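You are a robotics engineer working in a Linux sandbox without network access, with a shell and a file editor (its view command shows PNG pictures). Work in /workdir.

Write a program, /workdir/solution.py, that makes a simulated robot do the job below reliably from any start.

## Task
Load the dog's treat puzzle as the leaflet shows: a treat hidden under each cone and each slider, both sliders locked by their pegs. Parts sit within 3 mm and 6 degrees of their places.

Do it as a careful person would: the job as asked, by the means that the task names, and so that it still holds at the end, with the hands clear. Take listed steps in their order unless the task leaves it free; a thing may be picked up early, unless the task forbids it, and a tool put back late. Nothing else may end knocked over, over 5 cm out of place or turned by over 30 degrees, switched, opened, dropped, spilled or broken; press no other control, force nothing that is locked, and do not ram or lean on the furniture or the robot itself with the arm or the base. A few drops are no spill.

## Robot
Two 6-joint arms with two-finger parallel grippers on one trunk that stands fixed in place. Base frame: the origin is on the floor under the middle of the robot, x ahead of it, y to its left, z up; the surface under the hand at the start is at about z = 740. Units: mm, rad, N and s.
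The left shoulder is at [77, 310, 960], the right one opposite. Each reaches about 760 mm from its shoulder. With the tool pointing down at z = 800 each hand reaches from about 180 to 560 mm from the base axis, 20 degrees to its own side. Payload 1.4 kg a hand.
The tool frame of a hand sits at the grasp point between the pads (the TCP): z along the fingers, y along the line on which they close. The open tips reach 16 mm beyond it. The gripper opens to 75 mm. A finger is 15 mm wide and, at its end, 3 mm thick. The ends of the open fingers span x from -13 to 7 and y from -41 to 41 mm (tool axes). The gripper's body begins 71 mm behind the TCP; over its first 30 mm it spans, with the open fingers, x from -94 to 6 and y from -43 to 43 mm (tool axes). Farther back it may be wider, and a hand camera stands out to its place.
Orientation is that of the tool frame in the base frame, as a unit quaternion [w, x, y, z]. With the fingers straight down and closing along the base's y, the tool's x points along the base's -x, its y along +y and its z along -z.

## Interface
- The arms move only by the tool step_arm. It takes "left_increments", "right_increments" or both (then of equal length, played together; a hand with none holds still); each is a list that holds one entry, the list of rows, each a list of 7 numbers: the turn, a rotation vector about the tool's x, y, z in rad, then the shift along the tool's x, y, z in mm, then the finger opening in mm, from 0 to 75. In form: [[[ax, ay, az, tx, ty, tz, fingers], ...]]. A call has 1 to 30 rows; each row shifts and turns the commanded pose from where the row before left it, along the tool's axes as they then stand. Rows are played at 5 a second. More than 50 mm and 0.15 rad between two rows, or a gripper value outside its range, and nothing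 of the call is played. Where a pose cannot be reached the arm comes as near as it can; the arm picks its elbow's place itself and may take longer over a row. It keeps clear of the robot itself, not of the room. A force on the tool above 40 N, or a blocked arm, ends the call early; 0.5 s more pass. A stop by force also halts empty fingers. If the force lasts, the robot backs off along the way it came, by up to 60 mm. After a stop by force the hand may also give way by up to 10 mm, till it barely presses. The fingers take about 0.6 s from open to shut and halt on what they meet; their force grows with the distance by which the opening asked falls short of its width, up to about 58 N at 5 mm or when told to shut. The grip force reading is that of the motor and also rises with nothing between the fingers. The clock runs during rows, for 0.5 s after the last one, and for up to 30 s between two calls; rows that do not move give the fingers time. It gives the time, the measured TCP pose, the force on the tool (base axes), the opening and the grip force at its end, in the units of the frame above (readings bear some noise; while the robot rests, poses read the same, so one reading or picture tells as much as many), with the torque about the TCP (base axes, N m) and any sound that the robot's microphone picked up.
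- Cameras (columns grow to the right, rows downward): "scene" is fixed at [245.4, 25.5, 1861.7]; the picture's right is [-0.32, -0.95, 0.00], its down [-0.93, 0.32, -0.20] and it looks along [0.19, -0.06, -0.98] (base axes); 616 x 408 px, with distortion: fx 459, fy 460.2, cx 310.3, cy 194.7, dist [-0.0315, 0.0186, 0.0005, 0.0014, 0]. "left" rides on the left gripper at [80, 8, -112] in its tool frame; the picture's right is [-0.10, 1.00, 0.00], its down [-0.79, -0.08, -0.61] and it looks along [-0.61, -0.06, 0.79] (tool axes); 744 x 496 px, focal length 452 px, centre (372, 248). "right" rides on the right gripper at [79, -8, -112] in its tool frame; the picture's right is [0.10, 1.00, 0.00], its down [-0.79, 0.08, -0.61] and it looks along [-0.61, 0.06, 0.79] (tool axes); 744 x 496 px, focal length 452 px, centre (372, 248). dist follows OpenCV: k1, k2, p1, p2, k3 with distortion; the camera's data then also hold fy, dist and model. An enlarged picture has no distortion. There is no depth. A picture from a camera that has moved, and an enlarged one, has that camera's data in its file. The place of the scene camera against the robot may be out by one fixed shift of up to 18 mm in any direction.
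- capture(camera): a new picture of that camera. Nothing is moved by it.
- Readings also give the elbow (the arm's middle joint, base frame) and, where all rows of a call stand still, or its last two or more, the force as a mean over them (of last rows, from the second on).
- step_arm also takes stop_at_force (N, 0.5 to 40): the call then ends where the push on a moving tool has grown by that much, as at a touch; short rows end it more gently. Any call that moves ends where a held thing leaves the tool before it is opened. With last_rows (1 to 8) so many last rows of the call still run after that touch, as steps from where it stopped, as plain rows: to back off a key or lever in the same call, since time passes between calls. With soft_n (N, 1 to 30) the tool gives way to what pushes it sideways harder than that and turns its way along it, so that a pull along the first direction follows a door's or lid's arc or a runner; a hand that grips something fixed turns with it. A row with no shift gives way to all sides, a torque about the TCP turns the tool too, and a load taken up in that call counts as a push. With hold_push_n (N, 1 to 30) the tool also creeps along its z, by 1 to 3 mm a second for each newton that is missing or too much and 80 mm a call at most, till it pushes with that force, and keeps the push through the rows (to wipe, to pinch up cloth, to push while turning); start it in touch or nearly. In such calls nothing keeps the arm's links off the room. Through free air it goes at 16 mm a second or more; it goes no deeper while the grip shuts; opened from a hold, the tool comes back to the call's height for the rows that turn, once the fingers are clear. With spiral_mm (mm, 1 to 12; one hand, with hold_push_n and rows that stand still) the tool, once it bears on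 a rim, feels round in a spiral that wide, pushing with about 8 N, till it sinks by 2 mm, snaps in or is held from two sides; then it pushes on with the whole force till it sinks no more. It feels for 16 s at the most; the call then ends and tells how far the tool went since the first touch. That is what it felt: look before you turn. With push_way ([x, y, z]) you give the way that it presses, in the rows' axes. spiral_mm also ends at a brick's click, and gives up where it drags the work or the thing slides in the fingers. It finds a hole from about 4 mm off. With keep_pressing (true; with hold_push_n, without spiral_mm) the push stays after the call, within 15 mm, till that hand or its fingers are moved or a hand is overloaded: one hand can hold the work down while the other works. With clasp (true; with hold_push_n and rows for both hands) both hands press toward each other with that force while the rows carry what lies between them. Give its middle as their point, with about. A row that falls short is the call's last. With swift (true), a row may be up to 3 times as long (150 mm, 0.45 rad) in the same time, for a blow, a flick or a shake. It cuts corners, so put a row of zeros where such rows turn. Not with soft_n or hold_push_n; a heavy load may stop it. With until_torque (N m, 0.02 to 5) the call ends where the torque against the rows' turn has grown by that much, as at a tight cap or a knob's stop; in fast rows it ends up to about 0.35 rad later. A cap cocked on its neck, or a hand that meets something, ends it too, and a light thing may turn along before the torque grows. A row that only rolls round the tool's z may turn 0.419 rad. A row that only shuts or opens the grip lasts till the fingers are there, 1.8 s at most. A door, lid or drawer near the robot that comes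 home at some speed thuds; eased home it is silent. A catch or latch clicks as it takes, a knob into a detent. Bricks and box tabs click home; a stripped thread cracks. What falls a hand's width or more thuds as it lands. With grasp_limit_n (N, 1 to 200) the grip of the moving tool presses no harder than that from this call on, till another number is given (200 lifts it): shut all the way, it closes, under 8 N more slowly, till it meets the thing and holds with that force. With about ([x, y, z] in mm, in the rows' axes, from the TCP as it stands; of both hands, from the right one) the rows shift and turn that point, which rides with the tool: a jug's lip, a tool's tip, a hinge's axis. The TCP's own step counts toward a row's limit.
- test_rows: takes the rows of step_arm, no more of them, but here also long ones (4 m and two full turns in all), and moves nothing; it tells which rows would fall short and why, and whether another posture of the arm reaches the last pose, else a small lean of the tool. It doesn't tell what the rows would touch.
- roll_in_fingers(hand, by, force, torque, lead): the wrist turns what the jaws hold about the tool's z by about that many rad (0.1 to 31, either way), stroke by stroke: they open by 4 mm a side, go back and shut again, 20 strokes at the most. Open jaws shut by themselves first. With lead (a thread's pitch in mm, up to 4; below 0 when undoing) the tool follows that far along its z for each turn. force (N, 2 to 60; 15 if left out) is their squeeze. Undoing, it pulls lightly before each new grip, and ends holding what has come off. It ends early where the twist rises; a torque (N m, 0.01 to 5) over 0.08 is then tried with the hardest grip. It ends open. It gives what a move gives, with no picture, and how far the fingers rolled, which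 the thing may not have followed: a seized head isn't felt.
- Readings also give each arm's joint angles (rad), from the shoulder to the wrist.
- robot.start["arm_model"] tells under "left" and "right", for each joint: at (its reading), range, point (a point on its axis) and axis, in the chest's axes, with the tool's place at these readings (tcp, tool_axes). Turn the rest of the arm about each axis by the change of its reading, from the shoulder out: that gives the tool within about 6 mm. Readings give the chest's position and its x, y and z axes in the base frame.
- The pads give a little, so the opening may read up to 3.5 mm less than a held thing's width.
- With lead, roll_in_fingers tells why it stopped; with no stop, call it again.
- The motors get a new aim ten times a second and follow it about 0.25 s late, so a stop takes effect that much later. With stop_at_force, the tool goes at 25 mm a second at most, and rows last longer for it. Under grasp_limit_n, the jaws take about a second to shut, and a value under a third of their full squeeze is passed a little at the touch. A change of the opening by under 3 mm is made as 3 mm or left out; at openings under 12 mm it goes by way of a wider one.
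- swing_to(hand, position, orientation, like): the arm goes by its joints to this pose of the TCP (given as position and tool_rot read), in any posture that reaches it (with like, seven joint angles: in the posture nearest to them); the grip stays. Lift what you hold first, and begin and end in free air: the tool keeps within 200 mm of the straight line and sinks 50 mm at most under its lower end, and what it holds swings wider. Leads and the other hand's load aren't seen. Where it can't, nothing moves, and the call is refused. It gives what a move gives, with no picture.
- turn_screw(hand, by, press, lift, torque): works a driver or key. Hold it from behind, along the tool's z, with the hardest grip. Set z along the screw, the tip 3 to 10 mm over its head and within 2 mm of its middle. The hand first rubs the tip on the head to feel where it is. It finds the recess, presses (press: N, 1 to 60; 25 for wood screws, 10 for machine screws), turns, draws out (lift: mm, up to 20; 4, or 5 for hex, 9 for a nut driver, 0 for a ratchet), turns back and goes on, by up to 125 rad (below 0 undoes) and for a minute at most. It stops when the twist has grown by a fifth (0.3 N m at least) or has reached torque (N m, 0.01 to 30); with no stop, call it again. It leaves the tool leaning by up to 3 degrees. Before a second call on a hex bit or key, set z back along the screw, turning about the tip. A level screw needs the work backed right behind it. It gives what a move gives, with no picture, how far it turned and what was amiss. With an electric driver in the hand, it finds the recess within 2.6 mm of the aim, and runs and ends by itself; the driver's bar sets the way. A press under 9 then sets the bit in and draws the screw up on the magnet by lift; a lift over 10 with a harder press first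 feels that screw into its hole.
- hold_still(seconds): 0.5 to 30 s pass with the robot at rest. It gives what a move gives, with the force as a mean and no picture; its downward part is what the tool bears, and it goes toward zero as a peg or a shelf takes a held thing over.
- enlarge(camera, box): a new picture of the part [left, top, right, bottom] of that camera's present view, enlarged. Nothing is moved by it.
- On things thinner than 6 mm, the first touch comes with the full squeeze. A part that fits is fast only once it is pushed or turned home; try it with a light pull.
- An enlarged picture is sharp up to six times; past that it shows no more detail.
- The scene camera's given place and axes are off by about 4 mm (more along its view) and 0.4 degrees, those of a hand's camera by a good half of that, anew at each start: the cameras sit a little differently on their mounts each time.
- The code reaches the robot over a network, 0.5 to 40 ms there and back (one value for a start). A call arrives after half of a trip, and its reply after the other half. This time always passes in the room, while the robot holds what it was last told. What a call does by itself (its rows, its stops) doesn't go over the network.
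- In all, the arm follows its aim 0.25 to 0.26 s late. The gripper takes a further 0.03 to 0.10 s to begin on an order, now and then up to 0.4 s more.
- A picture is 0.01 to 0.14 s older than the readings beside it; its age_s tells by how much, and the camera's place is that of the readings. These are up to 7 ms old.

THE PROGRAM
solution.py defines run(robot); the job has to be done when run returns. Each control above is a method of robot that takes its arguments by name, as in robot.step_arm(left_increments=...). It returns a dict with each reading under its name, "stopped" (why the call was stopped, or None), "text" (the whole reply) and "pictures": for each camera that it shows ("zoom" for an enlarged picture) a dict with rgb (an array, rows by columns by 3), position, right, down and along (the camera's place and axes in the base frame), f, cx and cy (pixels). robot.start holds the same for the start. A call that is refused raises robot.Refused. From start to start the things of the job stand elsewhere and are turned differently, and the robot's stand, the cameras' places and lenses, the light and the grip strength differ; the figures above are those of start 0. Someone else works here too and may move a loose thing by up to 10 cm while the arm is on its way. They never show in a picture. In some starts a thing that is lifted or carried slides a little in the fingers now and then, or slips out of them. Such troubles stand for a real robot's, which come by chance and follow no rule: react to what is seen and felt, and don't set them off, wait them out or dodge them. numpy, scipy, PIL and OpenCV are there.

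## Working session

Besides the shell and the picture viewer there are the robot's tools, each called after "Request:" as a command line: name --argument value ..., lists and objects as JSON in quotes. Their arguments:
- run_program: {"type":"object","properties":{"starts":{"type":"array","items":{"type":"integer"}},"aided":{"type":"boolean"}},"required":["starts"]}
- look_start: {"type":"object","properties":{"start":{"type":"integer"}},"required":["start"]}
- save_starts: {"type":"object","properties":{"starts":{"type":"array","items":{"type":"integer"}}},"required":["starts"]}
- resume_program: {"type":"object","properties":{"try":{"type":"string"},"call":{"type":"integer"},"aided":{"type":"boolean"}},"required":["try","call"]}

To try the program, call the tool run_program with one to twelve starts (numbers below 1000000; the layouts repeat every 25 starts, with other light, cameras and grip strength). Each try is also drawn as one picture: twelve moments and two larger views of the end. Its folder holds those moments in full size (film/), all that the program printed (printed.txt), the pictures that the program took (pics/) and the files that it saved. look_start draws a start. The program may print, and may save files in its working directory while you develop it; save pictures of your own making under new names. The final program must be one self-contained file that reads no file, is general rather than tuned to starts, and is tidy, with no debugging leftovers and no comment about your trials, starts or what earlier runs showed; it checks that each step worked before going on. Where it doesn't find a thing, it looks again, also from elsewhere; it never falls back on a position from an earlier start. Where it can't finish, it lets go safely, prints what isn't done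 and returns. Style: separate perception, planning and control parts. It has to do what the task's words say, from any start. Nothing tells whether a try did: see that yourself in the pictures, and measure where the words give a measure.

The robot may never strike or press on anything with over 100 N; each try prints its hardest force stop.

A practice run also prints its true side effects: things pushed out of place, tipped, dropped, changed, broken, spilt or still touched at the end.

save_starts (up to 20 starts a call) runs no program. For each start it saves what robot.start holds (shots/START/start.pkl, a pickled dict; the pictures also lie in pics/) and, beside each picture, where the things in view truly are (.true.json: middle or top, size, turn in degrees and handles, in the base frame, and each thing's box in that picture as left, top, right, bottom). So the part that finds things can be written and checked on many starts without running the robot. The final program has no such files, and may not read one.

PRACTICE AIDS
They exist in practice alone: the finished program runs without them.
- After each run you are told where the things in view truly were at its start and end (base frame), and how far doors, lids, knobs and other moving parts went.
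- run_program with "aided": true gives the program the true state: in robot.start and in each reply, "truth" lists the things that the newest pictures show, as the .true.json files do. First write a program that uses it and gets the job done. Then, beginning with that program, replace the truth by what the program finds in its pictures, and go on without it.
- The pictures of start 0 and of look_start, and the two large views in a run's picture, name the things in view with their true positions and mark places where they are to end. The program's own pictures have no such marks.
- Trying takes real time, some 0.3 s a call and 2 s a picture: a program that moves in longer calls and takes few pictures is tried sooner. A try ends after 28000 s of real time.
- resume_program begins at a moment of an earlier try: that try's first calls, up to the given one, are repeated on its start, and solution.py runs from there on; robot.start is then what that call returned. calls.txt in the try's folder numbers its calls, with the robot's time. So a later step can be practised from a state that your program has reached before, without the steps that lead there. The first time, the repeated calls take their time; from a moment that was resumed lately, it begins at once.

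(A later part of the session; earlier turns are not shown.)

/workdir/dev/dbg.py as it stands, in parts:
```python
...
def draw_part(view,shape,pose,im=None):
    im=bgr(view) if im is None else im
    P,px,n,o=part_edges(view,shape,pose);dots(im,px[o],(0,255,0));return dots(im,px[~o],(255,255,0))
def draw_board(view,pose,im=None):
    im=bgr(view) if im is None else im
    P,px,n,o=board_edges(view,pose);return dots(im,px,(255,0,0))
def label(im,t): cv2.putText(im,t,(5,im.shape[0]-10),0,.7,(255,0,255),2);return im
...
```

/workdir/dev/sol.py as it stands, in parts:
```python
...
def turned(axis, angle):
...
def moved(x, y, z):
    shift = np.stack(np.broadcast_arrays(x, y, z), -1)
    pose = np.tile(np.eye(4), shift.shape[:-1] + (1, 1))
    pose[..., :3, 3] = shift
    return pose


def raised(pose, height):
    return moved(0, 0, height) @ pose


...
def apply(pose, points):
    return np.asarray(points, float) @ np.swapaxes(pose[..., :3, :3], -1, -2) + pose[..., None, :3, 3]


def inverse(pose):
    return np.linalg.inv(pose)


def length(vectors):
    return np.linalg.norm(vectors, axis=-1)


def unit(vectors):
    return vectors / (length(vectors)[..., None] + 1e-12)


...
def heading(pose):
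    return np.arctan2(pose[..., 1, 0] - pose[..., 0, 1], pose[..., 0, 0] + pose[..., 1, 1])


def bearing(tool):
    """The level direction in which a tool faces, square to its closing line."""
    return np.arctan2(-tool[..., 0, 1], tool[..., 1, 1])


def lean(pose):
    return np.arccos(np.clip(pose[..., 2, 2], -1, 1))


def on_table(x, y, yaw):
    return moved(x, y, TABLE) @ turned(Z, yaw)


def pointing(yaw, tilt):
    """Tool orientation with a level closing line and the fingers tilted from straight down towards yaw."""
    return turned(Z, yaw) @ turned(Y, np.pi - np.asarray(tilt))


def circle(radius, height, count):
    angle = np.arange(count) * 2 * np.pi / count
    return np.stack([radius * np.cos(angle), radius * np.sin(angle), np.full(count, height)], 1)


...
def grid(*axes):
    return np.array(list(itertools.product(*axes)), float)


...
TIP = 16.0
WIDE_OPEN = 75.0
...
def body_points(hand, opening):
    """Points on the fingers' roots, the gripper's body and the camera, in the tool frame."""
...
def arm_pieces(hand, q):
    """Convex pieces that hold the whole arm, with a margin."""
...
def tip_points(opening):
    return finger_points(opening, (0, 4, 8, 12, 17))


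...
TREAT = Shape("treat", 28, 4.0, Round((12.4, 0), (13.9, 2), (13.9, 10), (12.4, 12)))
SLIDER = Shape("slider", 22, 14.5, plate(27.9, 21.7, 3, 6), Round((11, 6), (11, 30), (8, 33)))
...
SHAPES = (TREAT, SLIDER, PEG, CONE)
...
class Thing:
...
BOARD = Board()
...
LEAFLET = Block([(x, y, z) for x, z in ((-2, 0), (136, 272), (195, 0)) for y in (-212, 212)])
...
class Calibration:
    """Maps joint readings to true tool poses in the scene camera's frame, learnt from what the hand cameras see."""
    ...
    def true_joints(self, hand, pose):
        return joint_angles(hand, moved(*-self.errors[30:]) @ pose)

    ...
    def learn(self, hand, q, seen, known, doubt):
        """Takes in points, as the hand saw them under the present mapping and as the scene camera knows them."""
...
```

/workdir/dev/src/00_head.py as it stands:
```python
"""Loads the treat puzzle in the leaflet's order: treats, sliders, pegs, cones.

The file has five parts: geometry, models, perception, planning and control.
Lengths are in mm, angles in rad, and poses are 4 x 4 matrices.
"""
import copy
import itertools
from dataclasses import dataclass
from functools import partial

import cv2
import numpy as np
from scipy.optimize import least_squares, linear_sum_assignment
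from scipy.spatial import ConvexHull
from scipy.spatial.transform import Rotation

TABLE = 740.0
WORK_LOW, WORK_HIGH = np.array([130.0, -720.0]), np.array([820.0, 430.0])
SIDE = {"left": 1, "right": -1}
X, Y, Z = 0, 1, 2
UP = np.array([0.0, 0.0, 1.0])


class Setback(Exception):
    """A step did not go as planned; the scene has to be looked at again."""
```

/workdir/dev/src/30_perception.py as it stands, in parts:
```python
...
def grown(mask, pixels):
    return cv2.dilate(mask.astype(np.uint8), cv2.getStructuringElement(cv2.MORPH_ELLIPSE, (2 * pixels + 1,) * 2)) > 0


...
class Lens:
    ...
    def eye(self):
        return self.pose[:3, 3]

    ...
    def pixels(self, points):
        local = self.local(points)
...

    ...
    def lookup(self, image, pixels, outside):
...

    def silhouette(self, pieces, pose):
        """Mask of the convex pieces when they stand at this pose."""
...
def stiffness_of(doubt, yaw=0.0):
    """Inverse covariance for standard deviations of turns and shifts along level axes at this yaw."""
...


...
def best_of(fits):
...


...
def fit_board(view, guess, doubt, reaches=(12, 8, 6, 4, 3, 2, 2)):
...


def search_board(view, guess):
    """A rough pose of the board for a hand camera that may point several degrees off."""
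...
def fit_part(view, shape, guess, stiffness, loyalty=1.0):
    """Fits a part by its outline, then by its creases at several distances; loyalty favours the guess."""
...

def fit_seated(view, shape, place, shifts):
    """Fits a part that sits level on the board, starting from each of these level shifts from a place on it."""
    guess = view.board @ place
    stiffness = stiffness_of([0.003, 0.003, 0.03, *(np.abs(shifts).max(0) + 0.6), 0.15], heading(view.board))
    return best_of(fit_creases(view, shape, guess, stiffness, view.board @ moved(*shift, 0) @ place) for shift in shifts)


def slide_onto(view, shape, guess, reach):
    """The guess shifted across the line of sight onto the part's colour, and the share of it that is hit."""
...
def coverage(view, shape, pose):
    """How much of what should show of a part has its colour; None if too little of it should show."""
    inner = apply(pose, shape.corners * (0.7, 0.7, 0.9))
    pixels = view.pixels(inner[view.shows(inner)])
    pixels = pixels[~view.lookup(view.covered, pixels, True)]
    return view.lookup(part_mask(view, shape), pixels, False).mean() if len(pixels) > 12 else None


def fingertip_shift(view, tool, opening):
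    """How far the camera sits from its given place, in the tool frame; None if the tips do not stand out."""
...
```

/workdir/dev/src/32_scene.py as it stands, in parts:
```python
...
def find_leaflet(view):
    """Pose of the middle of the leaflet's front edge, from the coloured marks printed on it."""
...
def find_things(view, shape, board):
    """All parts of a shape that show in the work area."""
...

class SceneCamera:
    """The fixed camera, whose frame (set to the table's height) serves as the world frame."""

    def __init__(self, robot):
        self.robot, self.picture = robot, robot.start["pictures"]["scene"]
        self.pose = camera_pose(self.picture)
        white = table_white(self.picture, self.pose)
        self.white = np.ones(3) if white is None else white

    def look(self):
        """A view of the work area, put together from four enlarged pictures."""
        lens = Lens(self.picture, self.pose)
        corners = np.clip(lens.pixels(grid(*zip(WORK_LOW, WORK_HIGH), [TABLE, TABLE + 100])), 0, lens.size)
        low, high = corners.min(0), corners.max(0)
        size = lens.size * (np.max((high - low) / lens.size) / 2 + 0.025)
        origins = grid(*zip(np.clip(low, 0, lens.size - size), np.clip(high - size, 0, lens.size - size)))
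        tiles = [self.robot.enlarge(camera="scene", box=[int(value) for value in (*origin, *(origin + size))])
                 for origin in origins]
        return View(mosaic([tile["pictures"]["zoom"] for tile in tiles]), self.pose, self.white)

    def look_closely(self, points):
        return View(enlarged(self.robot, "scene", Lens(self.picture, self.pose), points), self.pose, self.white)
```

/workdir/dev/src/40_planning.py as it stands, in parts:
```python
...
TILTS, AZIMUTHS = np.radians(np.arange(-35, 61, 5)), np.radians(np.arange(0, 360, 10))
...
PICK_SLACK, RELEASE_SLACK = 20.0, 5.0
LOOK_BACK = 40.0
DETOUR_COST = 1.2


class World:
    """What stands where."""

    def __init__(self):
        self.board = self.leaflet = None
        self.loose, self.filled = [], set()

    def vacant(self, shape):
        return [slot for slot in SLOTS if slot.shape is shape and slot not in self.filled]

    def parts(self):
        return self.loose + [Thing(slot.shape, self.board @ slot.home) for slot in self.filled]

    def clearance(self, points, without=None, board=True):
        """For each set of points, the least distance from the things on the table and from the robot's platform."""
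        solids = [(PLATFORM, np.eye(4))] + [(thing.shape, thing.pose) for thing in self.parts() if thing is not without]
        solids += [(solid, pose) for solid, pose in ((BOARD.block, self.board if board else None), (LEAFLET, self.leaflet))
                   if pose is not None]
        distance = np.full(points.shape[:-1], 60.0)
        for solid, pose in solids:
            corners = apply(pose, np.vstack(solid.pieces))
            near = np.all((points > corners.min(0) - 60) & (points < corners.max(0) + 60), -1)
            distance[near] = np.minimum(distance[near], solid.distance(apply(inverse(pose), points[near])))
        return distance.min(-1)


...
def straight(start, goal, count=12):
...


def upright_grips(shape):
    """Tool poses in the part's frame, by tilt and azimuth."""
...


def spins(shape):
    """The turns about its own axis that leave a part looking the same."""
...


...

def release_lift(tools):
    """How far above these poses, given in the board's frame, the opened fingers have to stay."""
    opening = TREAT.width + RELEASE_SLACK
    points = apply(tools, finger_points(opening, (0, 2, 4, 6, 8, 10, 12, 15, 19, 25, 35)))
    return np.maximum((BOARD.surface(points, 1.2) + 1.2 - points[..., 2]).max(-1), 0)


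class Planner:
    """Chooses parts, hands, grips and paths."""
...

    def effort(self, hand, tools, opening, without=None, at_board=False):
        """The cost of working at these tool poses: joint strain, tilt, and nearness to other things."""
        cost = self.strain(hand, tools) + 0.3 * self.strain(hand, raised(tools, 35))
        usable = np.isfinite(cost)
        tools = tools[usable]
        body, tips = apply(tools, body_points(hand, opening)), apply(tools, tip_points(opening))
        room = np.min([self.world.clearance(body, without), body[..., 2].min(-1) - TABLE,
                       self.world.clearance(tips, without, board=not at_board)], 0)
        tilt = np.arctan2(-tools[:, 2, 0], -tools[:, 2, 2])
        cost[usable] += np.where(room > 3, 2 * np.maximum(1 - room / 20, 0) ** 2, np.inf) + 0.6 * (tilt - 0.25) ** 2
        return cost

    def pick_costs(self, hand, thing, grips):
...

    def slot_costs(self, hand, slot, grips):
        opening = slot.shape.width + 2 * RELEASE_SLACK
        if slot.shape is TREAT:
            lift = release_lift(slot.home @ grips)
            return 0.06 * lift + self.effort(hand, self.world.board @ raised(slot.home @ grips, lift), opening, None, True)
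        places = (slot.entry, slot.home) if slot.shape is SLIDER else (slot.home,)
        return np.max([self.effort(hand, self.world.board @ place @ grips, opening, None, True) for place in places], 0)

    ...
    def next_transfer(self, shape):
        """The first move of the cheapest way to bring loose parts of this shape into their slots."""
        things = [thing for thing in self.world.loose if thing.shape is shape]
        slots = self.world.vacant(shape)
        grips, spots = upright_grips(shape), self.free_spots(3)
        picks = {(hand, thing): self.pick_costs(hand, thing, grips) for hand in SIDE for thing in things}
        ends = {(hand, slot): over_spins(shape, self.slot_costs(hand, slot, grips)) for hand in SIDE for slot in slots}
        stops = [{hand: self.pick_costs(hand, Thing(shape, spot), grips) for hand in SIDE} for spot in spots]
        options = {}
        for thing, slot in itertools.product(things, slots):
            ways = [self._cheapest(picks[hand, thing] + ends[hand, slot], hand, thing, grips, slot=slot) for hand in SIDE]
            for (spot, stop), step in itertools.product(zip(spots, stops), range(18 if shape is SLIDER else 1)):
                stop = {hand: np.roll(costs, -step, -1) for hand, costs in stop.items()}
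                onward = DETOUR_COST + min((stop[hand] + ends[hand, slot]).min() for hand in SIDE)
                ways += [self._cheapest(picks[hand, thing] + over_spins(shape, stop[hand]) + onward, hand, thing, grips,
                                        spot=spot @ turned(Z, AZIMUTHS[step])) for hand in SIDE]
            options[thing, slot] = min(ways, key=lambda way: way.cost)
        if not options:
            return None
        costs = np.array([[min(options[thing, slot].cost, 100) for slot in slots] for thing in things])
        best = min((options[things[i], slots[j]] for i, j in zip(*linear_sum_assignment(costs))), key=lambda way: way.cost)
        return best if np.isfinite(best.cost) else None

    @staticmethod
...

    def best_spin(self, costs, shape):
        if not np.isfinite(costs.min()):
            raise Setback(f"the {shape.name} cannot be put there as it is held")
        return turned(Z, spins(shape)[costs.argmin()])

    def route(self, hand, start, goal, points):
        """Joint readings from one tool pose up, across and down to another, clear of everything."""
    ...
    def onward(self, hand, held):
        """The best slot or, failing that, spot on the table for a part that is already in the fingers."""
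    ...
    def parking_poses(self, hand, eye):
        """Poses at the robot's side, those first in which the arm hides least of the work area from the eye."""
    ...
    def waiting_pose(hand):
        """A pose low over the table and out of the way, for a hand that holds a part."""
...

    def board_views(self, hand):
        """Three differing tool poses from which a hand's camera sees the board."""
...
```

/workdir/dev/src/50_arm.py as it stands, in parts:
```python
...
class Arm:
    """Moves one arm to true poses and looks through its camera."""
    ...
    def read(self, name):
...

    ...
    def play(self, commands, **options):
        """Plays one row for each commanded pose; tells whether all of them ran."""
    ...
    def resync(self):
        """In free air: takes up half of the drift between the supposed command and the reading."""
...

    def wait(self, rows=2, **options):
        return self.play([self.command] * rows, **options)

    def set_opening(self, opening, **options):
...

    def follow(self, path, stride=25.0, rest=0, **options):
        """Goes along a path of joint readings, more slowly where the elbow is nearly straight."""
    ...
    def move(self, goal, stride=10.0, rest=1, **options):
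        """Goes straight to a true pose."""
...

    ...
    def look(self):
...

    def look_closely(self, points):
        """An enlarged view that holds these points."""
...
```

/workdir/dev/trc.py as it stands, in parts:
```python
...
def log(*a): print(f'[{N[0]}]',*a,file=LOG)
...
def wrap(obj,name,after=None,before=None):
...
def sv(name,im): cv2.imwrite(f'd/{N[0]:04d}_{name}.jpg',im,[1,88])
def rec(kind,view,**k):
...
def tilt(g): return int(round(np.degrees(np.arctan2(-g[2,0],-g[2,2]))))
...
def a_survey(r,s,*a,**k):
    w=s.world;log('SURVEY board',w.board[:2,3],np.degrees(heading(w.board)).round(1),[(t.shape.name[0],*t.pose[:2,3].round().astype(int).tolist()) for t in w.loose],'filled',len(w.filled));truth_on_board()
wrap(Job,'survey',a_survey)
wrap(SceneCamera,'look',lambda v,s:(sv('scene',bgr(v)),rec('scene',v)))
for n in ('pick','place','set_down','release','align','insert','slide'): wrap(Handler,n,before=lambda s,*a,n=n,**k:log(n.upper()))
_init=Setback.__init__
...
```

View /tmp/m.png

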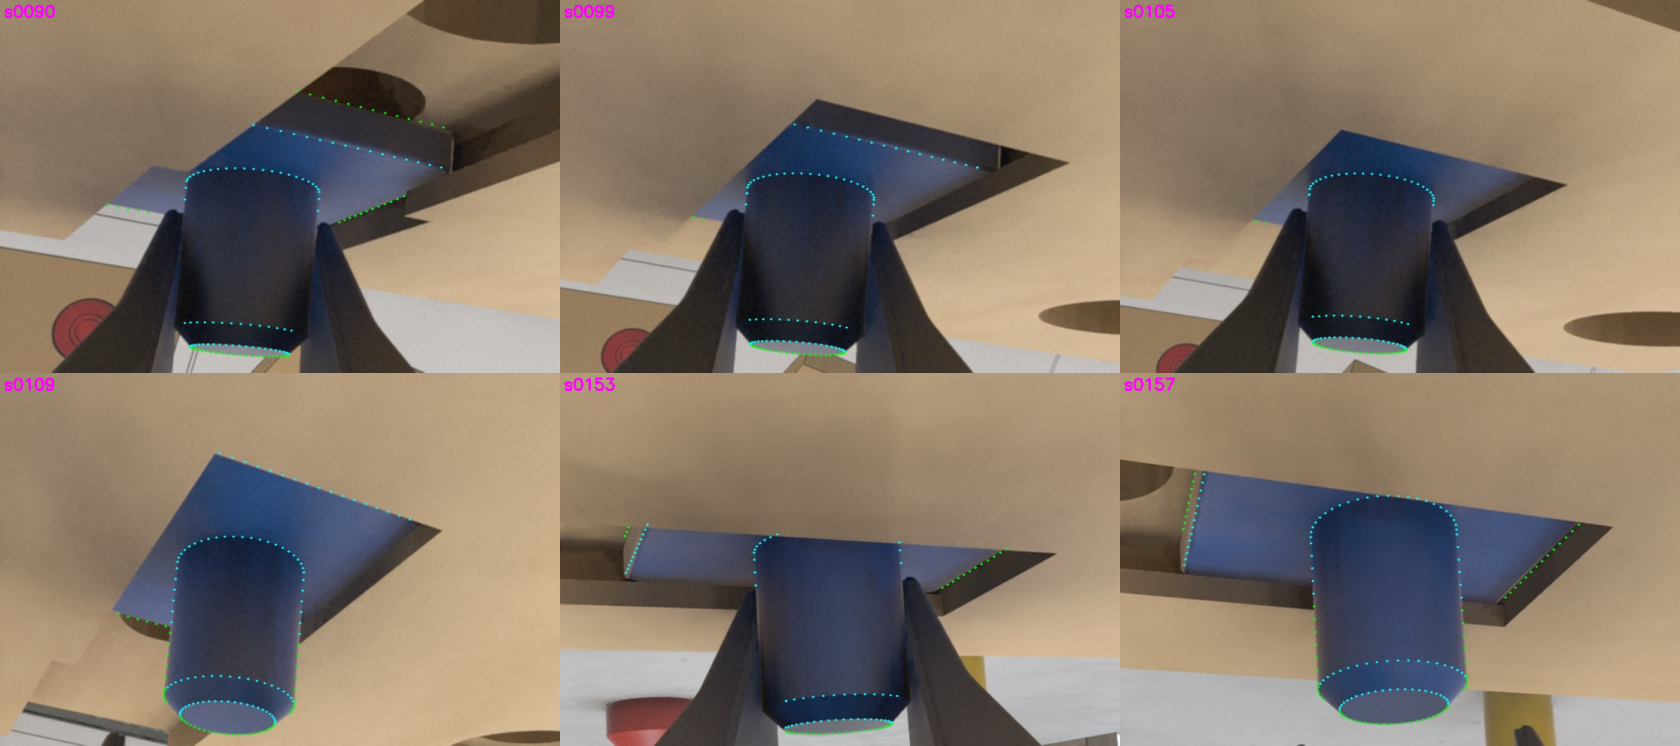

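```bash
cd /workdir/dev; python3 - <<'E'
def edit(p,*pairs):
    s=open(p).read()
    for a,b in pairs:
        assert s.count(a)==1,(p,a,s.count(a))
        s=s.replace(a,b)
    open(p,'w').write(s)
edit('src/32_scene.py',('''class SceneCamera:
''','''def find_in_slot(view, board, slot, place):
    """The pose on the board of the part that sits near this place in a slot, or None if there is none."""
    view.board = fit_board(view, board, [0.002, 0.002, 0.004, 1, 1, 0.1], (6, 4, 3, 2, 2)).pose
    shifts = grid(np.arange(-6, 7, 2), [0]) if slot.shape is SLIDER else grid(*[(-2.5, 0, 2.5)] * 2)
    fit = fit_seated(view, slot.shape, place, shifts)
    return inverse(view.board) @ fit.pose if fit.share > 0.4 and coverage(view, slot.shape, fit.pose) > 0.5 else None


class SceneCamera:
'''))
edit('src/30_perception.py',('''    """How much of what should show of a part has its colour; None if too little of it should show."""''','''    """How much of what should show of a part has its colour."""'''),
('if len(pixels) > 12 else None','if len(pixels) > 12 else 0.0'))
edit('src/40_planning.py',
('''    """What stands where."""
''','''    """What stands where: the loose things, and for each filled slot its part's pose on the board."""
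'''),
('self.loose, self.filled = [], set()','self.loose, self.placed = [], {}'),
('''slot not in self.filled]
''','''slot not in self.placed]

    def offset(self, slot):
        return (self.placed[slot] - slot.home)[:2, 3]

    def askew(self, shape):
        return [slot for slot in self.placed if slot.shape is shape and length(self.offset(slot)) > AIMED_FIT]
'''),
('[Thing(slot.shape, self.board @ slot.home) for slot in self.filled]','[Thing(slot.shape, self.board @ place) for slot, place in self.placed.items()]'),
('DETOUR_COST = 1.2\n','DETOUR_COST = 1.2\nAIMED_FIT = 2.2\n'),
('''def release_lift(tools):
    """How far above these poses, given in the board's frame, the opened fingers have to stay."""
    opening = TREAT.width + RELEASE_SLACK
''','''def finger_lift(tools, opening=TREAT.width + RELEASE_SLACK):
    """How far above these poses, given in the board's frame, the fingers have to stay at this opening."""
'''),
('lift = release_lift(','lift = finger_lift('),
('''    def best_spin(''','''    def stroking(self, slot):
        """A hand, and its pose about the point of touch, for stroking a treat across its well."""
        touches = pointing(AZIMUTHS, np.radians([[17], [24], [31], [38], [45]])) @ moved(-5.5, 0, -TIP)
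        start = moved(*slot.home[:3, 3] + TREAT.height * UP)
        ends = [moved(*unit(self.world.offset(slot)) * mm, 0) @ start @ touches for mm in (9, -6)]
        lift = np.maximum(*(finger_lift(end, 0) for end in ends))
        costs = np.array([0.4 * lift + self.effort(hand, self.world.board @ start @ touches, 0, at_board=True) for hand in SIDE])
        return self._best_hand(costs, touches, slot)

    def sliding(self, slot):
        """A hand and a grip for sliding home a slider that is already in its channel."""
        grips, places = upright_grips(SLIDER), (self.world.placed[slot], slot.home)
        costs = np.array([np.maximum(*(self.effort(hand, self.world.board @ moved(*place[:3, 3]) @ grips, SLIDER.width + 14,
                                                   at_board=True, tips=False) for place in places)) for hand in SIDE])
        return self._best_hand(costs, grips, slot)

    @staticmethod
    def _best_hand(costs, tools, slot):
        hand, *index = np.unravel_index(costs.argmin(), costs.shape)
        if not np.isfinite(costs.min()):
            raise Setback(f"the {slot.name} is out of reach")
        return list(SIDE)[hand], tools[tuple(index)]

    def best_spin('''),
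('def effort(self, hand, tools, opening, without=None, at_board=False):','def effort(self, hand, tools, opening, without=None, at_board=False, tips=True):'),
('''        body, tips = apply(tools, body_points(hand, opening)), apply(tools, tip_points(opening))
        room = np.min([self.world.clearance(body, without), body[..., 2].min(-1) - TABLE,
                       self.world.clearance(tips, without, board=not at_board)], 0)
''','''        body, tips = apply(tools, body_points(hand, opening)), apply(tools, tip_points(opening))
        room = np.min([self.world.clearance(body, without), body[..., 2].min(-1) - TABLE,
                       self.world.clearance(tips, without, board=not at_board)], 0)
'''))
# 'without' may be a loose thing or a slot
edit('src/40_planning.py',
('def effort(self, hand, tools, opening, without=None, at_board=False, tips=True):','def effort(self, hand, tools, opening, without=None, at_board=False):'),
('''    def parts(self):
        return self.loose + [Thing(slot.shape, self.board @ place) for slot, place in self.placed.items()]
''','''    def parts(self, without):
        """All parts but one loose thing or the part in one slot."""
        return [thing for thing in self.loose if thing is not without] + [
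            Thing(slot.shape, self.board @ place) for slot, place in self.placed.items() if slot is not without]
'''),
('for thing in self.parts() if thing is not without]','for thing in self.parts(without)]'),
('self.world.board @ start @ touches, 0, at_board=True)','self.world.board @ start @ touches, 0, slot, True)'),
('''        costs = np.array([np.maximum(*(self.effort(hand, self.world.board @ moved(*place[:3, 3]) @ grips, SLIDER.width + 14,
                                                   at_board=True, tips=False) for place in places)) for hand in SIDE])
''','''        tools = [self.world.board @ moved(*place[:3, 3]) @ grips for place in places]
        costs = np.max([[self.effort(hand, tool, SLIDER.width + 14, slot, True) for hand in SIDE] for tool in tools], 0)
'''))
E
cat > src/60_skills.py <<'E'
# ---------------------------------------------------------------- control: picking and placing

GENTLE, FIRM = 3, 20
SEARCH = [(0, 0), (0, 0), (0, 1), (0, -1), (1, 0), (-1, 0), (0, 2), (0, -2)]


class Handler:
    """Picks parts up and puts them down with one arm.

    `held` is the part in the fingers, in the tool frame, and `board` the board's pose as this hand last saw it.
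    """

    def __init__(self, arm, world, planner):
        self.arm, self.hand, self.world, self.planner = arm, arm.hand, world, planner
        self.held = self.board = None

    def travel(self, goal, rest=4):
        arm = self.arm
        points = [body_points(self.hand, arm.read("width")), tip_points(arm.read("width"))]
        if self.held:
            points.append(apply(self.held.pose, self.held.shape.corners[::3]))
        if not arm.follow(self.planner.route(self.hand, arm.pose, goal, np.vstack(points)), rest=rest):
            raise Setback(f"the {self.hand} arm was stopped: {arm.reply['stopped']}")
        arm.resync()

    def close_view(self, shape, pose):
        view = self.arm.look_closely(apply(pose, shape.corners * 1.2 - (0, 0, 0.1 * shape.height)))
        view.board = self.board
        return view

    @staticmethod
    def trusted(fit, shape):
        if fit.matched < 12 or fit.share < 0.4:
            raise Setback(f"the {shape.name} is not where it should be")
        return fit.pose

    def measure(self, shape, guess, doubt, loyalty=1.0):
        """A part's pose from an enlarged picture; the doubts are along the hand's forward, sideways and upward axes."""
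        stiffness = stiffness_of(doubt, bearing(self.arm.pose))
        return self.trusted(fit_part(self.close_view(shape, guess), shape, guess, stiffness, loyalty), shape)

    def measure_seated(self, shape, place):
        """The pose on the board of a part that sits level near this place."""
        self.track_board()
        fit = fit_seated(self.close_view(shape, self.board @ place), shape, place)
        return inverse(self.board) @ self.trusted(fit, shape)

    def find_board(self):
        view = self.arm.look()
        self.accept_board(fit_board(view, search_board(view, self.world.board), [0.04] * 3 + [15] * 3))

    def track_board(self):
        view = self.arm.look()
        fit = fit_board(view, self.board, [0.006] * 3 + [1.5] * 3, (8, 6, 4, 3, 2, 2))
        if fit.share < 0.8:
            fit = best_of([fit, fit_board(view, self.board, [0.015] * 3 + [4] * 3, (24, 18, 12, 8, 6, 4, 3, 2, 2))])
        self.accept_board(fit)

    def accept_board(self, fit):
        if fit.matched < 40 or fit.share < 0.5:
            raise Setback("the board is not where it should be")
        self.board = fit.pose

    def learn_from_board(self):
        self.arm.calibration.learn(self.hand, self.arm.joints, apply(self.board, BOARD.outline),
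                                   apply(self.world.board, BOARD.outline), [2, 2, 0.7])

    def pick(self, thing, grip):
        arm, shape = self.arm, thing.shape
        self.board = None
        arm.opening = shape.width + PICK_SLACK
        self.travel(raised(thing.pose @ grip @ moved(0, 0, -LOOK_BACK), 12), rest=8)
        pose, share = slide_onto(arm.look(), shape, thing.pose, 22)
        if share < 0.5:
            raise Setback(f"the {shape.name} is not where it should be")
        pose = self.measure(shape, pose, [0.015, 0.015, 0.1, 6, 6, 4])
        arm.move(pose @ grip @ moved(0, 0, -LOOK_BACK / 2), rest=4)
        arm.resync()
        pose = self.measure(shape, pose, [0.01, 0.01, 0.05, 3, 3, 3])
        for _ in range(3):
            arm.move(pose @ grip, stride=5, rest=2)
            pose = self.measure(shape, pose, [0.01, 0.01, 0.05, 2, 2, 2])
            if length((pose @ grip - arm.pose)[:3, 3]) < 1.6:
                break
        self.close_on(shape, pose, GENTLE if shape is TREAT else FIRM)
        self.world.loose.remove(thing)
        arm.move(raised(arm.pose, 25), stride=6, rest=1)
        self.check_held(sideways=1.5)

    def close_on(self, shape, pose, force):
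        self.arm.set_opening(0, grasp_limit_n=force)
        self.held = Thing(shape, inverse(self.arm.pose) @ pose)
        self.held.pose[1, 3] = 0
        self.check_width()

    def check_width(self):
        shape = self.held.shape
        if not -4.5 < self.arm.read("width") - shape.width < 2.5:
            self.held = None
            raise Setback(f"the {shape.name} is not in the fingers")

    def check_held(self, sideways=0.3):
        self.check_width()
        tool = self.arm.pose
        self.held.pose = inverse(tool) @ self.measure(self.held.shape, tool @ self.held.pose,
                                                      [0.015, 0.03, 0.05, 2, sideways, 2], loyalty=1.05)

    def tool_for(self, place, height=0.0):
        """The tool pose that brings the held part this high over a place on the board."""
        return self.board @ raised(place, height) @ inverse(self.held.pose)

    def on_board(self):
        return inverse(self.board) @ self.arm.pose @ self.held.pose

    def miss(self, place):
        """How far the held part is from a place, along the board's axes."""
        return (self.on_board() - place)[:3, 3]

    def align(self, place, tolerance):
        """Servos the held part to a place above the board."""
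        for _ in range(6):
            self.arm.move(self.tool_for(place), stride=5, rest=2)
            self.arm.resync()
            self.track_board()
            self.check_held()
            if np.all(np.abs(self.miss(place)) < tolerance):
                break

    def place(self, slot):
        shape = slot.shape
        grips = turned(Z, spins(shape)) @ inverse(self.held.pose)
        spin = self.planner.best_spin(self.planner.slot_costs(self.hand, slot, grips), shape)
        entry = slot.entry @ spin
        self.board = self.world.board
        self.travel(self.tool_for(entry, 85 - entry[2, 3]), rest=6)
        self.find_board()
        self.check_held()
        self.align(raised(entry, BOARD.TOP + 7 - entry[2, 3]), (2, 2, 3))
        if shape is TREAT:
            self.align(raised(entry, finger_lift(entry @ inverse(self.held.pose))), (0.9, 0.9, 1.5))
        else:
            self.insert(entry, slot.rim - entry[2, 3])
        self.world.placed[slot] = entry
        if shape is SLIDER:
            self.arm.set_opening(SLIDER.width + 6)
            self.held = None
            self.slide(slot)
        else:
            self.release(shape)

    def insert(self, place, depth):
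        """Lowers the held part past the rim, which is this far above its place; where it catches, it tries again."""
        tolerance = (1.5, 0.6, 2) if self.held.shape is SLIDER else (0.8, 0.8, 2)
        for offset in SEARCH:
            aim = moved(*offset, 0) @ place
            self.align(raised(aim, depth + 3), tolerance)
            for height in (depth - 4.5, -1.0):
                self.arm.move(self.tool_for(aim, height), stride=1.5, rest=1)
                if self.miss(place)[2] > height + 2.7:
                    break
            else:
                self.track_board()
                self.check_held()
                if self.miss(place)[2] < 2.0:
                    return
        raise Setback(f"the {self.held.shape.name} does not go in")

    def slide(self, slot):
        """Takes the slider between the fingers lightly and slides it under the lips, up to the channel's end."""
        arm, placed = self.arm, self.world.placed
        placed[slot] = self.measure_seated(SLIDER, placed[slot])
        try:
            self.close_on(SLIDER, self.board @ placed[slot], GENTLE)
            outward = np.sign(slot.home[0, 3])
            for _ in range(7):
                left = self.world.offset(slot)[0] * outward
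                if left < 0.8:
                    break
                goal = moved(outward * (left - 24 if left > 20 else -7), 0, 0) @ slot.home
                arm.move(self.tool_for(goal @ turned(Z, np.pi * (placed[slot][0, 0] < 0)), -1.5), stride=3, rest=1)
                self.track_board()
                placed[slot] = self.measure_seated(SLIDER, moved(self.miss(slot.home)[0], 0, 0) @ slot.home
                                                   @ turned(Z, np.pi * (placed[slot][0, 0] < 0)))
                self.held.pose = inverse(arm.pose) @ self.board @ placed[slot]
            arm.relax()
        finally:
            self.release(SLIDER)

    def reach_slider(self, slot, grip):
        """Brings the open fingers round the knob of a slider that sits in its channel."""
        arm, placed = self.arm, self.world.placed
        arm.opening = SLIDER.width + 14
        self.travel(self.world.board @ moved(*placed[slot][:3, 3] + 50 * UP) @ grip, rest=6)
        self.find_board()
        for height in (22, 0):
            placed[slot] = self.measure_seated(SLIDER, placed[slot])
            arm.move(self.board @ moved(*placed[slot][:3, 3] + height * UP) @ grip, stride=5, rest=2)

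    def centre_treat(self, slot, touch):
        """Strokes a treat towards the middle of its well with the shut fingertips, which carry it a little each time."""
        arm, world = self.arm, self.world
        top = slot.home[:3, 3] + TREAT.height * UP
        arm.opening = 0.0
        self.travel(world.board @ moved(*top + 60 * UP) @ touch, rest=6)
        self.find_board()
        stroke, look_height = 10.0, 8 + 70 * max(np.pi - lean(touch) - 0.3, 0)
        for _ in range(8):
            offset = np.append(world.offset(slot), 0)
            start = top + offset + unit(offset) * stroke / 2.6
            arm.move(self.board @ moved(*start + 5 * UP) @ touch, stride=6, rest=2)
            arm.resync()
            self.track_board()
            arm.move(self.board @ moved(*start - UP) @ touch, stride=1.5, rest=1)
            arm.sweep(self.board[:3, :3] @ unit(offset) * -stroke)
            arm.move(raised(arm.pose, look_height), stride=4, rest=2)
            world.placed[slot] = self.measure_seated(TREAT, world.placed[slot])
            if length(world.offset(slot)) < AIMED_FIT - 0.8:
                break
            carried = (offset[:2] - world.offset(slot)) @ unit(offset[:2])
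            stroke = np.clip(stroke * np.clip(length(world.offset(slot)) / max(carried, 0.1), 0.6, 1.8), 4, 18)
        arm.move(raised(arm.pose, 25))

    def release(self, shape):
        self.arm.set_opening(shape.width + (1 if shape is TREAT else 2) * RELEASE_SLACK)
        self.held = None
        self.arm.move(raised(self.arm.pose, 28), stride=5, rest=1)

    def set_down(self, spot):
        arm, shape = self.arm, self.held.shape
        grips = turned(Z, spins(shape)) @ inverse(self.held.pose)
        spot = spot @ self.planner.best_spin(self.planner.pick_costs(self.hand, Thing(shape, spot), grips), shape)
        self.board = None
        self.travel(raised(spot, 25) @ inverse(self.held.pose))
        self.check_held()
        arm.move(raised(spot, -1) @ inverse(self.held.pose), stride=3, rest=2)
        self.release(shape)
        self.world.loose.append(Thing(shape, spot))


E
cat > src/70_job.py <<'E'
# ---------------------------------------------------------------- control: the job

MOST_STEPS, MOST_SETBACKS, MOST_CORRECTIONS = 90, 6, 4


class Job:
    """Surveys the table and carries out one step at a time until the puzzle is loaded."""

    def __init__(self, robot):
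        self.scene, self.world, self.calibration = SceneCamera(robot), World(), Calibration()
        self.planner = Planner(self.world, self.calibration)
        self.handlers = {hand: Handler(Arm(robot, hand, self.calibration), self.world, self.planner) for hand in SIDE}
        self.parked, self.corrections = set(), Counter()

    def use(self, hand):
        self.parked.discard(hand)
        return self.handlers[hand]

    def park(self):
        for hand, handler in self.handlers.items():
            if handler.held:
                handler.arm.wait(4)
                handler.check_width()
                handler.travel(self.planner.waiting_pose(hand), rest=1)
            elif hand not in self.parked:
                handler.travel(self.planner.parking_poses(hand, self.scene.pose[:3, 3])[0], rest=1)
                self.parked.add(hand)

    def mask_arms(self, view):
        for hand, handler in self.handlers.items():
            view.covered |= view.silhouette(arm_pieces(hand, self.calibration.true_joints(hand, handler.arm.pose)), np.eye(4))
        return view

    def survey(self):
        world, view = self.world, self.mask_arms(self.scene.look())
        leaflet = find_leaflet(view)
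        world.leaflet = world.leaflet if leaflet is None else leaflet
        if world.leaflet is not None:
            view.covered |= view.silhouette(LEAFLET.pieces, world.leaflet)
        fit = find_board(view, [0.005, 0.005, 0.1, 15, 15, 12 if world.board is None else 0.1])
        if fit is None:
            raise Setback("the board is not to be seen")
        if world.board is None:
            view.pose = self.scene.pose = raised(self.scene.pose, TABLE - fit.pose[2, 3])
        world.board = on_table(*fit.pose[:2, 3], heading(fit.pose))
        self.inspect_slots(view)
        hidden = [thing for thing in world.loose if view.lookup(view.covered, view.pixels(thing.pose[:3, 3]), True)]
        for slot, place in world.placed.items():
            view.covered |= grown(view.silhouette(slot.shape.pieces, world.board @ place), 2)
        seen = [thing for shape in SHAPES for thing in find_things(view, shape, world.board)]
        world.loose = seen + [thing for thing in hidden
                              if all(length((thing.pose - other.pose)[:2, 3]) > 20 for other in seen)]

    def inspect_slots(self, overview):
        """Measures the parts that are in their slots, and strikes off those that are not."""
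        world = self.world
        for slot, place in list(world.placed.items()):
            around = apply(world.board @ place, circle(45, 0, 8))
            if slot.cover in world.placed or overview.lookup(overview.covered, overview.pixels(around), True).any():
                continue
            world.placed[slot] = find_in_slot(self.mask_arms(self.scene.look_closely(around)), world.board, slot, place)
            if world.placed[slot] is None:
                del world.placed[slot]

    def calibrate(self, hand):
        handler = self.use(hand)
        arm = handler.arm
        handler.travel(moved(340, 250 * SIDE[hand], 900) @ pointing(-0.2 * SIDE[hand], 0))
        arm.look()
        shift = fingertip_shift(arm.look_closely(apply(arm.pose, tip_points(WIDE_OPEN + 10))), arm.pose, arm.read("width"))
        if shift is not None:
            arm.mount = moved(*shift) @ arm.mount
        for pose in self.planner.board_views(hand):
            handler.travel(pose, rest=6)
            handler.find_board()
            handler.learn_from_board()

    def correct(self, slot):
        self.corrections[slot] += 1
        if slot.shape is TREAT:
            hand, touch = self.planner.stroking(slot)
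            self.use(hand).centre_treat(slot, touch)
        else:
            hand, grip = self.planner.sliding(slot)
            self.use(hand).reach_slider(slot, grip)
            self.use(hand).slide(slot)

    def carry_out(self, transfer):
        handler = self.use(transfer.hand)
        if not handler.held:
            handler.pick(transfer.thing, transfer.grip)
        if transfer.slot:
            handler.place(transfer.slot)
        else:
            handler.set_down(transfer.spot)

    def next_step(self):
        """What is to be done next, or None."""
        for hand, handler in self.handlers.items():
            if not self.calibration.sightings[hand]:
                return partial(self.calibrate, hand)
            if handler.held:
                return partial(self.carry_out, self.planner.onward(hand, handler.held))
        for shape in SHAPES:
            for slot in self.world.askew(shape):
                if shape in (TREAT, SLIDER) and self.corrections[slot] < MOST_CORRECTIONS:
                    return partial(self.correct, slot)
            if self.world.vacant(shape):
                return partial(self.carry_out, self.planner.next_transfer(shape))
        return None

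    def step(self):
        """Looks at the scene and does one step; tells whether there was one to do."""
        self.park()
        self.survey()
        action = self.next_step()
        if action:
            action()
        return action is not None

    def do(self):
        setbacks = 0
        for _ in range(MOST_STEPS):
            try:
                if not self.step():
                    break
                setbacks = 0
            except Setback as setback:
                print(f"Looking again: {setback}.")
                setbacks += 1
                if setbacks == MOST_SETBACKS:
                    break
        self.park()


def run(robot):
    Job(robot).do()
E
python3 - <<'E'
def edit(p,*pairs):
    s=open(p).read()
    for a,b in pairs:
        assert s.count(a)==1,(p,a,s.count(a))
        s=s.replace(a,b)
    open(p,'w').write(s)
edit('src/00_head.py',('import itertools\n','import itertools\nfrom collections import Counter\n'))
edit('src/50_arm.py',('''    def wait(self''','''    def relax(self):
        """Takes the command back to where the tool has come to rest."""
        self.play(list(straight(self.command, self.reading, 4)[1:]))

    def sweep(self, shift):
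        """Shifts the command slowly from where it is, so that a push against something is kept."""
        self.play(list(straight(self.command, moved(*shift) @ self.command, int(length(shift)) + 2)[1:]))

    def wait(self'''))
edit('src/30_perception.py',('''def fit_seated(view, shape, place, shifts):
    """Fits a part that sits level on the board, starting from each of these level shifts from a place on it."""
    guess = view.board @ place
''','''def fit_seated(view, shape, place):
    """Fits a part that sits level on the board, a few millimetres from this place on it."""
    shifts = grid(np.arange(-7.5, 8, 1.5), [0]) if shape is SLIDER else grid(*[np.arange(-3, 4, 1.5)] * 2)
    guess = view.board @ place
'''))
edit('src/32_scene.py',('''    shifts = grid(np.arange(-6, 7, 2), [0]) if slot.shape is SLIDER else grid(*[(-2.5, 0, 2.5)] * 2)
    fit = fit_seated(view, slot.shape, place, shifts)
''','''    fit = fit_seated(view, slot.shape, place)
'''))
edit('src/40_planning.py',('''        if not options:
            return None
''','''        if not options:
            raise Setback(f"no loose {shape.name} is to be seen")
'''),('''        return best if np.isfinite(best.cost) else None
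''','''        if not np.isfinite(best.cost):
            raise Setback(f"no {shape.name} is within reach")
        return best
'''))
edit('trc.py',("'filled',len(w.filled))","'placed',' '.join(f'{x.shape.name[0]}{w.offset(x).round(1)}' for x in w.placed))"),
("'insert','slide')","'insert','slide','centre_treat','reach_slider')"))
open('trc.py','a').write('''
def a_seat(f,view,shape,place):
    b=inverse(view.board)@f.pose;cov=coverage(view,shape,f.pose);who='scene' if view.eye[2]>1500 else 'hand'
    log(f' seated {who} {shape.name} {f.matched}/{f.expected} score {f.score:.0f} cov {cov:.2f}',b[:3,3],np.degrees(heading(b)).round(1));sv('seat'+who,label(draw_part(view,shape,f.pose,draw_board(view,view.board)),str(N[0])));rec('seat'+who,view,shape=shape.name,place=place,fit=f.pose)
wrap(sol,'fit_seated',a_seat)
wrap(Planner,'stroking',lambda r,s,slot:log('STROKING',slot.name,r[0],tilt(r[1]),np.degrees(bearing(r[1])).round()))
wrap(Planner,'sliding',lambda r,s,slot:log('SLIDING',slot.name,r[0],tilt(r[1]),np.degrees(bearing(r[1])).round()))
''')
E
python3 build.py e2; python3 -c "import sol"
```

```text
(no output)
```

Request:
run_program --starts '[0,1,2]' --aided true

```text
start 0: the program ran to its end; ended at 992 s after 807 calls; force stops 0; side effects: none; picture: runs/026_start0/film.png
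truly, at the start (base frame, mm): puzzle board middle [509.0, -101.0, 756.0], turned -173.0 degrees; round dog treat middle [400.0, 80.0, 746.0], turned 7.0 degrees; round dog treat middle [316.0, 102.0, 746.0], turned 156.0 degrees; round dog treat middle [504.0, 226.0, 746.0], turned 102.0 degrees; round dog treat middle [436.0, -370.0, 746.0], turned 73.0 degrees; round dog treat middle [370.0, -400.0, 746.0], turned 121.0 degrees; puzzle cone middle [495.0, 86.0, 764.0], turned 66.0 degrees; puzzle cone middle [522.0, 163.0, 764.0], turned -75.0 degrees; puzzle cone middle [530.0, -473.0, 764.0], turned 51.0 degrees; puzzle slider middle [630.0, 67.0, 756.0], turned -99.0 degrees; locking peg middle [594.0, 189.0, 765.0], turned -15.0 degrees; puzzle slider middle [694.0, -287.0, 756.0], turned -8.0 degrees; locking peg middle [569.0, -272.0, 765.0], turned -97.0 degrees
truly, at the end (base frame, mm): puzzle board middle [508.0, -102.0, 756.0], turned -173.0 degrees; round dog treat middle [596.0, -40.0, 754.0], turned 60.0 degrees; round dog treat middle [501.0, -53.0, 754.0], turned 99.0 degrees; puzzle cone middle [597.0, -39.0, 786.0], turned 63.0 degrees; puzzle cone middle [407.0, -64.0, 786.0], turned -127.0 degrees; puzzle cone middle [502.0, -51.0, 786.0], turned 48.0 degrees; puzzle slider middle [467.0, -158.0, 778.0], turned -173.0 degrees; locking peg middle [426.0, -162.0, 773.0], turned -38.0 degrees; puzzle slider middle [563.0, -144.0, 778.0], turned 7.0 degrees; locking peg middle [603.0, -140.0, 773.0], turned -100.0 degrees

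start 1: the program crashed; ended at 0 s after 0 calls; force stops 0; side effects: none; picture: runs/026_start1/film.png
truly, at the start (base frame, mm): puzzle board middle [450.0, -116.0, 756.0], turned -17.0 degrees; round dog treat middle [422.0, 118.0, 746.0], turned -89.0 degrees; round dog treat middle [307.0, 76.0, 746.0], turned -29.0 degrees; round dog treat middle [365.0, 141.0, 746.0], turned 57.0 degrees; round dog treat middle [472.0, -309.0, 746.0], turned 81.0 degrees; round dog treat middle [383.0, -357.0, 746.0], turned -41.0 degrees; puzzle cone middle [506.0, 87.0, 764.0], turned -71.0 degrees; puzzle cone middle [499.0, 301.0, 764.0], turned 8.0 degrees; puzzle cone middle [593.0, -464.0, 764.0], turned -143.0 degrees; puzzle slider middle [588.0, 137.0, 756.0], turned -147.0 degrees; locking peg middle [560.0, 218.0, 765.0], turned -100.0 degrees; puzzle slider middle [707.0, -344.0, 756.0], turned -98.0 degrees; locking peg middle [670.0, -271.0, 765.0], turned -29.0 degrees
truly, at the end (base frame, mm): puzzle board middle [450.0, -116.0, 756.0], turned -17.0 degrees; round dog treat middle [422.0, 118.0, 746.0], turned -89.0 degrees; round dog treat middle [307.0, 76.0, 746.0], turned -29.0 degrees; round dog treat middle [365.0, 141.0, 746.0], turned 57.0 degrees; round dog treat middle [472.0, -309.0, 746.0], turned 81.0 degrees; round dog treat middle [383.0, -357.0, 746.0], turned -41.0 degrees; puzzle cone middle [506.0, 87.0, 764.0], turned -71.0 degrees; puzzle cone middle [499.0, 301.0, 764.0], turned 8.0 degrees; puzzle cone middle [593.0, -464.0, 764.0], turned -143.0 degrees; puzzle slider middle [588.0, 137.0, 756.0], turned -147.0 degrees; locking peg middle [560.0, 218.0, 765.0], turned -100.0 degrees; puzzle slider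 middle [707.0, -344.0, 756.0], turned -98.0 degrees; locking peg middle [670.0, -271.0, 765.0], turned -29.0 degrees
Looking again: no clear way for the hand.
Looking again: no clear way for the hand.
Looking again: no clear way for the hand.
Looking again: no clear way for the hand.
Looking again: no clear way for the hand.
Looking again: no clear way for the hand.
Traceback (most recent call last):
  File "solution.py", line 5, in run
    sol.run(Proxy(robot))
    ~~~~~~~^^^^^^^^^^^^^^
  File "/workdir/dev/sol.py", line 1647, in run
    Job(robot).do()
    ~~~~~~~~~~~~~^^
  File "/workdir/dev/sol.py", line 1643, in do
    self.park()
    ~~~~~~~~~^^
  File "/workdir/dev/sol.py", line 1536, in park
    handler.travel(self.planner.parking_poses(hand, self.scene.pose[:3, 3])[0], rest=1)
    ~~~~~~~~~~~~~~^^^^^^^^^^^^^^^^^^^^^^^^^^^^^^^^^^^^^^^^^^^^^^^^^^^^^^^^^^^^^^^^^^^^^
  File "/workdir/dev/sol.py", line 1293, in travel
    if not arm.follow(self.planner.route(self.hand, arm.pose, goal, np.vstack(points)), rest=rest):
                      ~~~~~~~~~~~~~~~~~~^^^^^^^^^^^^^^^^^^^^^^^^^^^^^^^^^^^^^^^^^^^^^^
  File "/workdir/dev/sol.py", line 1133, in route
    raise Setback("no clear way for the hand")
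sol.Setback: no clear way for the hand

start 2: the program crashed; ended at 110 s after 67 calls; force stops 0; side effects: none; picture: runs/026_start2/film.png
truly, at the start (base frame, mm): puzzle board middle [425.0, -155.0, 756.0], turned -1.0 degrees; round dog treat middle [342.0, -10.0, 746.0], turned -68.0 degrees; round dog treat middle [384.0, 99.0, 746.0], turned 17.0 degrees; round dog treat middle [465.0, 214.0, 746.0], turned -79.0 degrees; round dog treat middle [286.0, -310.0, 746.0], turned -41.0 degrees; round dog treat middle [496.0, -354.0, 746.0], turned -54.0 degrees; puzzle cone middle [485.0, 19.0, 764.0], turned 107.0 degrees; puzzle cone middle [641.0, 115.0, 764.0], turned 65.0 degrees; puzzle cone middle [460.0, -495.0, 764.0], turned 33.0 degrees; puzzle slider middle [718.0, 44.0, 756.0], turned 4.0 degrees; locking peg middle [727.0, 179.0, 765.0], turned -6.0 degrees; puzzle slider middle [646.0, -369.0, 756.0], turned -48.0 degrees; locking peg middle [552.0, -317.0, 765.0], turned -88.0 degrees
truly, at the end (base frame, mm): puzzle board middle [425.0, -155.0, 756.0], turned -1.0 degrees; round dog treat middle [342.0, -10.0, 746.0], turned -68.0 degrees; round dog treat middle [384.0, 99.0, 746.0], turned 17.0 degrees; round dog treat middle [465.0, 214.0, 746.0], turned -79.0 degrees; round dog treat middle [286.0, -310.0, 746.0], turned -41.0 degrees; round dog treat middle [475.0, -104.0, 754.0], turned -3.0 degrees; puzzle cone middle [485.0, 19.0, 764.0], turned 107.0 degrees; puzzle cone middle [460.0, -495.0, 764.0], turned 33.0 degrees; puzzle slider middle [718.0, 44.0, 756.0], turned 4.0 degrees; locking peg middle [727.0, 179.0, 765.0], turned -6.0 degrees; puzzle slider middle [646.0, -369.0, 756.0], turned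 -48.0 degrees; locking peg middle [552.0, -317.0, 765.0], turned -88.0 degrees
Looking again: the treat is not where it should be.
Traceback (most recent call last):
  File "solution.py", line 5, in run
    sol.run(Proxy(robot))
    ~~~~~~~^^^^^^^^^^^^^^
  File "/workdir/dev/sol.py", line 1647, in run
    Job(robot).do()
    ~~~~~~~~~~~~~^^
  File "/workdir/dev/sol.py", line 1635, in do
    if not self.step():
           ~~~~~~~~~^^
  File "/workdir/dev/trc.py", line 26, in g
    r=f(*a,**k)
  File "/workdir/dev/sol.py", line 1624, in step
    self.park()
    ~~~~~~~~~^^
  File "/workdir/dev/sol.py", line 1536, in park
    handler.travel(self.planner.parking_poses(hand, self.scene.pose[:3, 3])[0], rest=1)
    ~~~~~~~~~~~~~~^^^^^^^^^^^^^^^^^^^^^^^^^^^^^^^^^^^^^^^^^^^^^^^^^^^^^^^^^^^^^^^^^^^^^
  File "/workdir/dev/sol.py", line 1293, in travel
    if not arm.follow(self.planner.route(self.hand, arm.pose, goal, np.vstack(points)), rest=rest):
           ~~~~~~~~~~^^^^^^^^^^^^^^^^^^^^^^^^^^^^^^^^^^^^^^^^^^^^^^^^^^^^^^^^^^^^^^^^^^^^^^^^^^^^^
  File "/workdir/dev/sol.py", line 1245, in follow
    return self.play(list(tool_pose(self.hand, rows)), **options)
           ~~~~~~~~~^^^^^^^^^^^^^^^^^^^^^^^^^^^^^^^^^^^^^^^^^^^^^
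  File "/workdir/dev/trc.py", line 26, in g
    r=f(*a,**k)
  File "/workdir/dev/sol.py", line 1209, in play
    self.reply = self.robot.step_arm(**{f"{self.hand}_increments": [rows]}, **options)
                 ~~~~~~~~~~~~~~~~~~~^^^^^^^^^^^^^^^^^^^^^^^^^^^^^^^^^^^^^^^^^^^^^^^^^^
  File "/workdir/dev/trc.py", line 12, in g
    r=f(**k);N[0]+=1
Refused: row 1 steps farther than a row can; nothing moved
```

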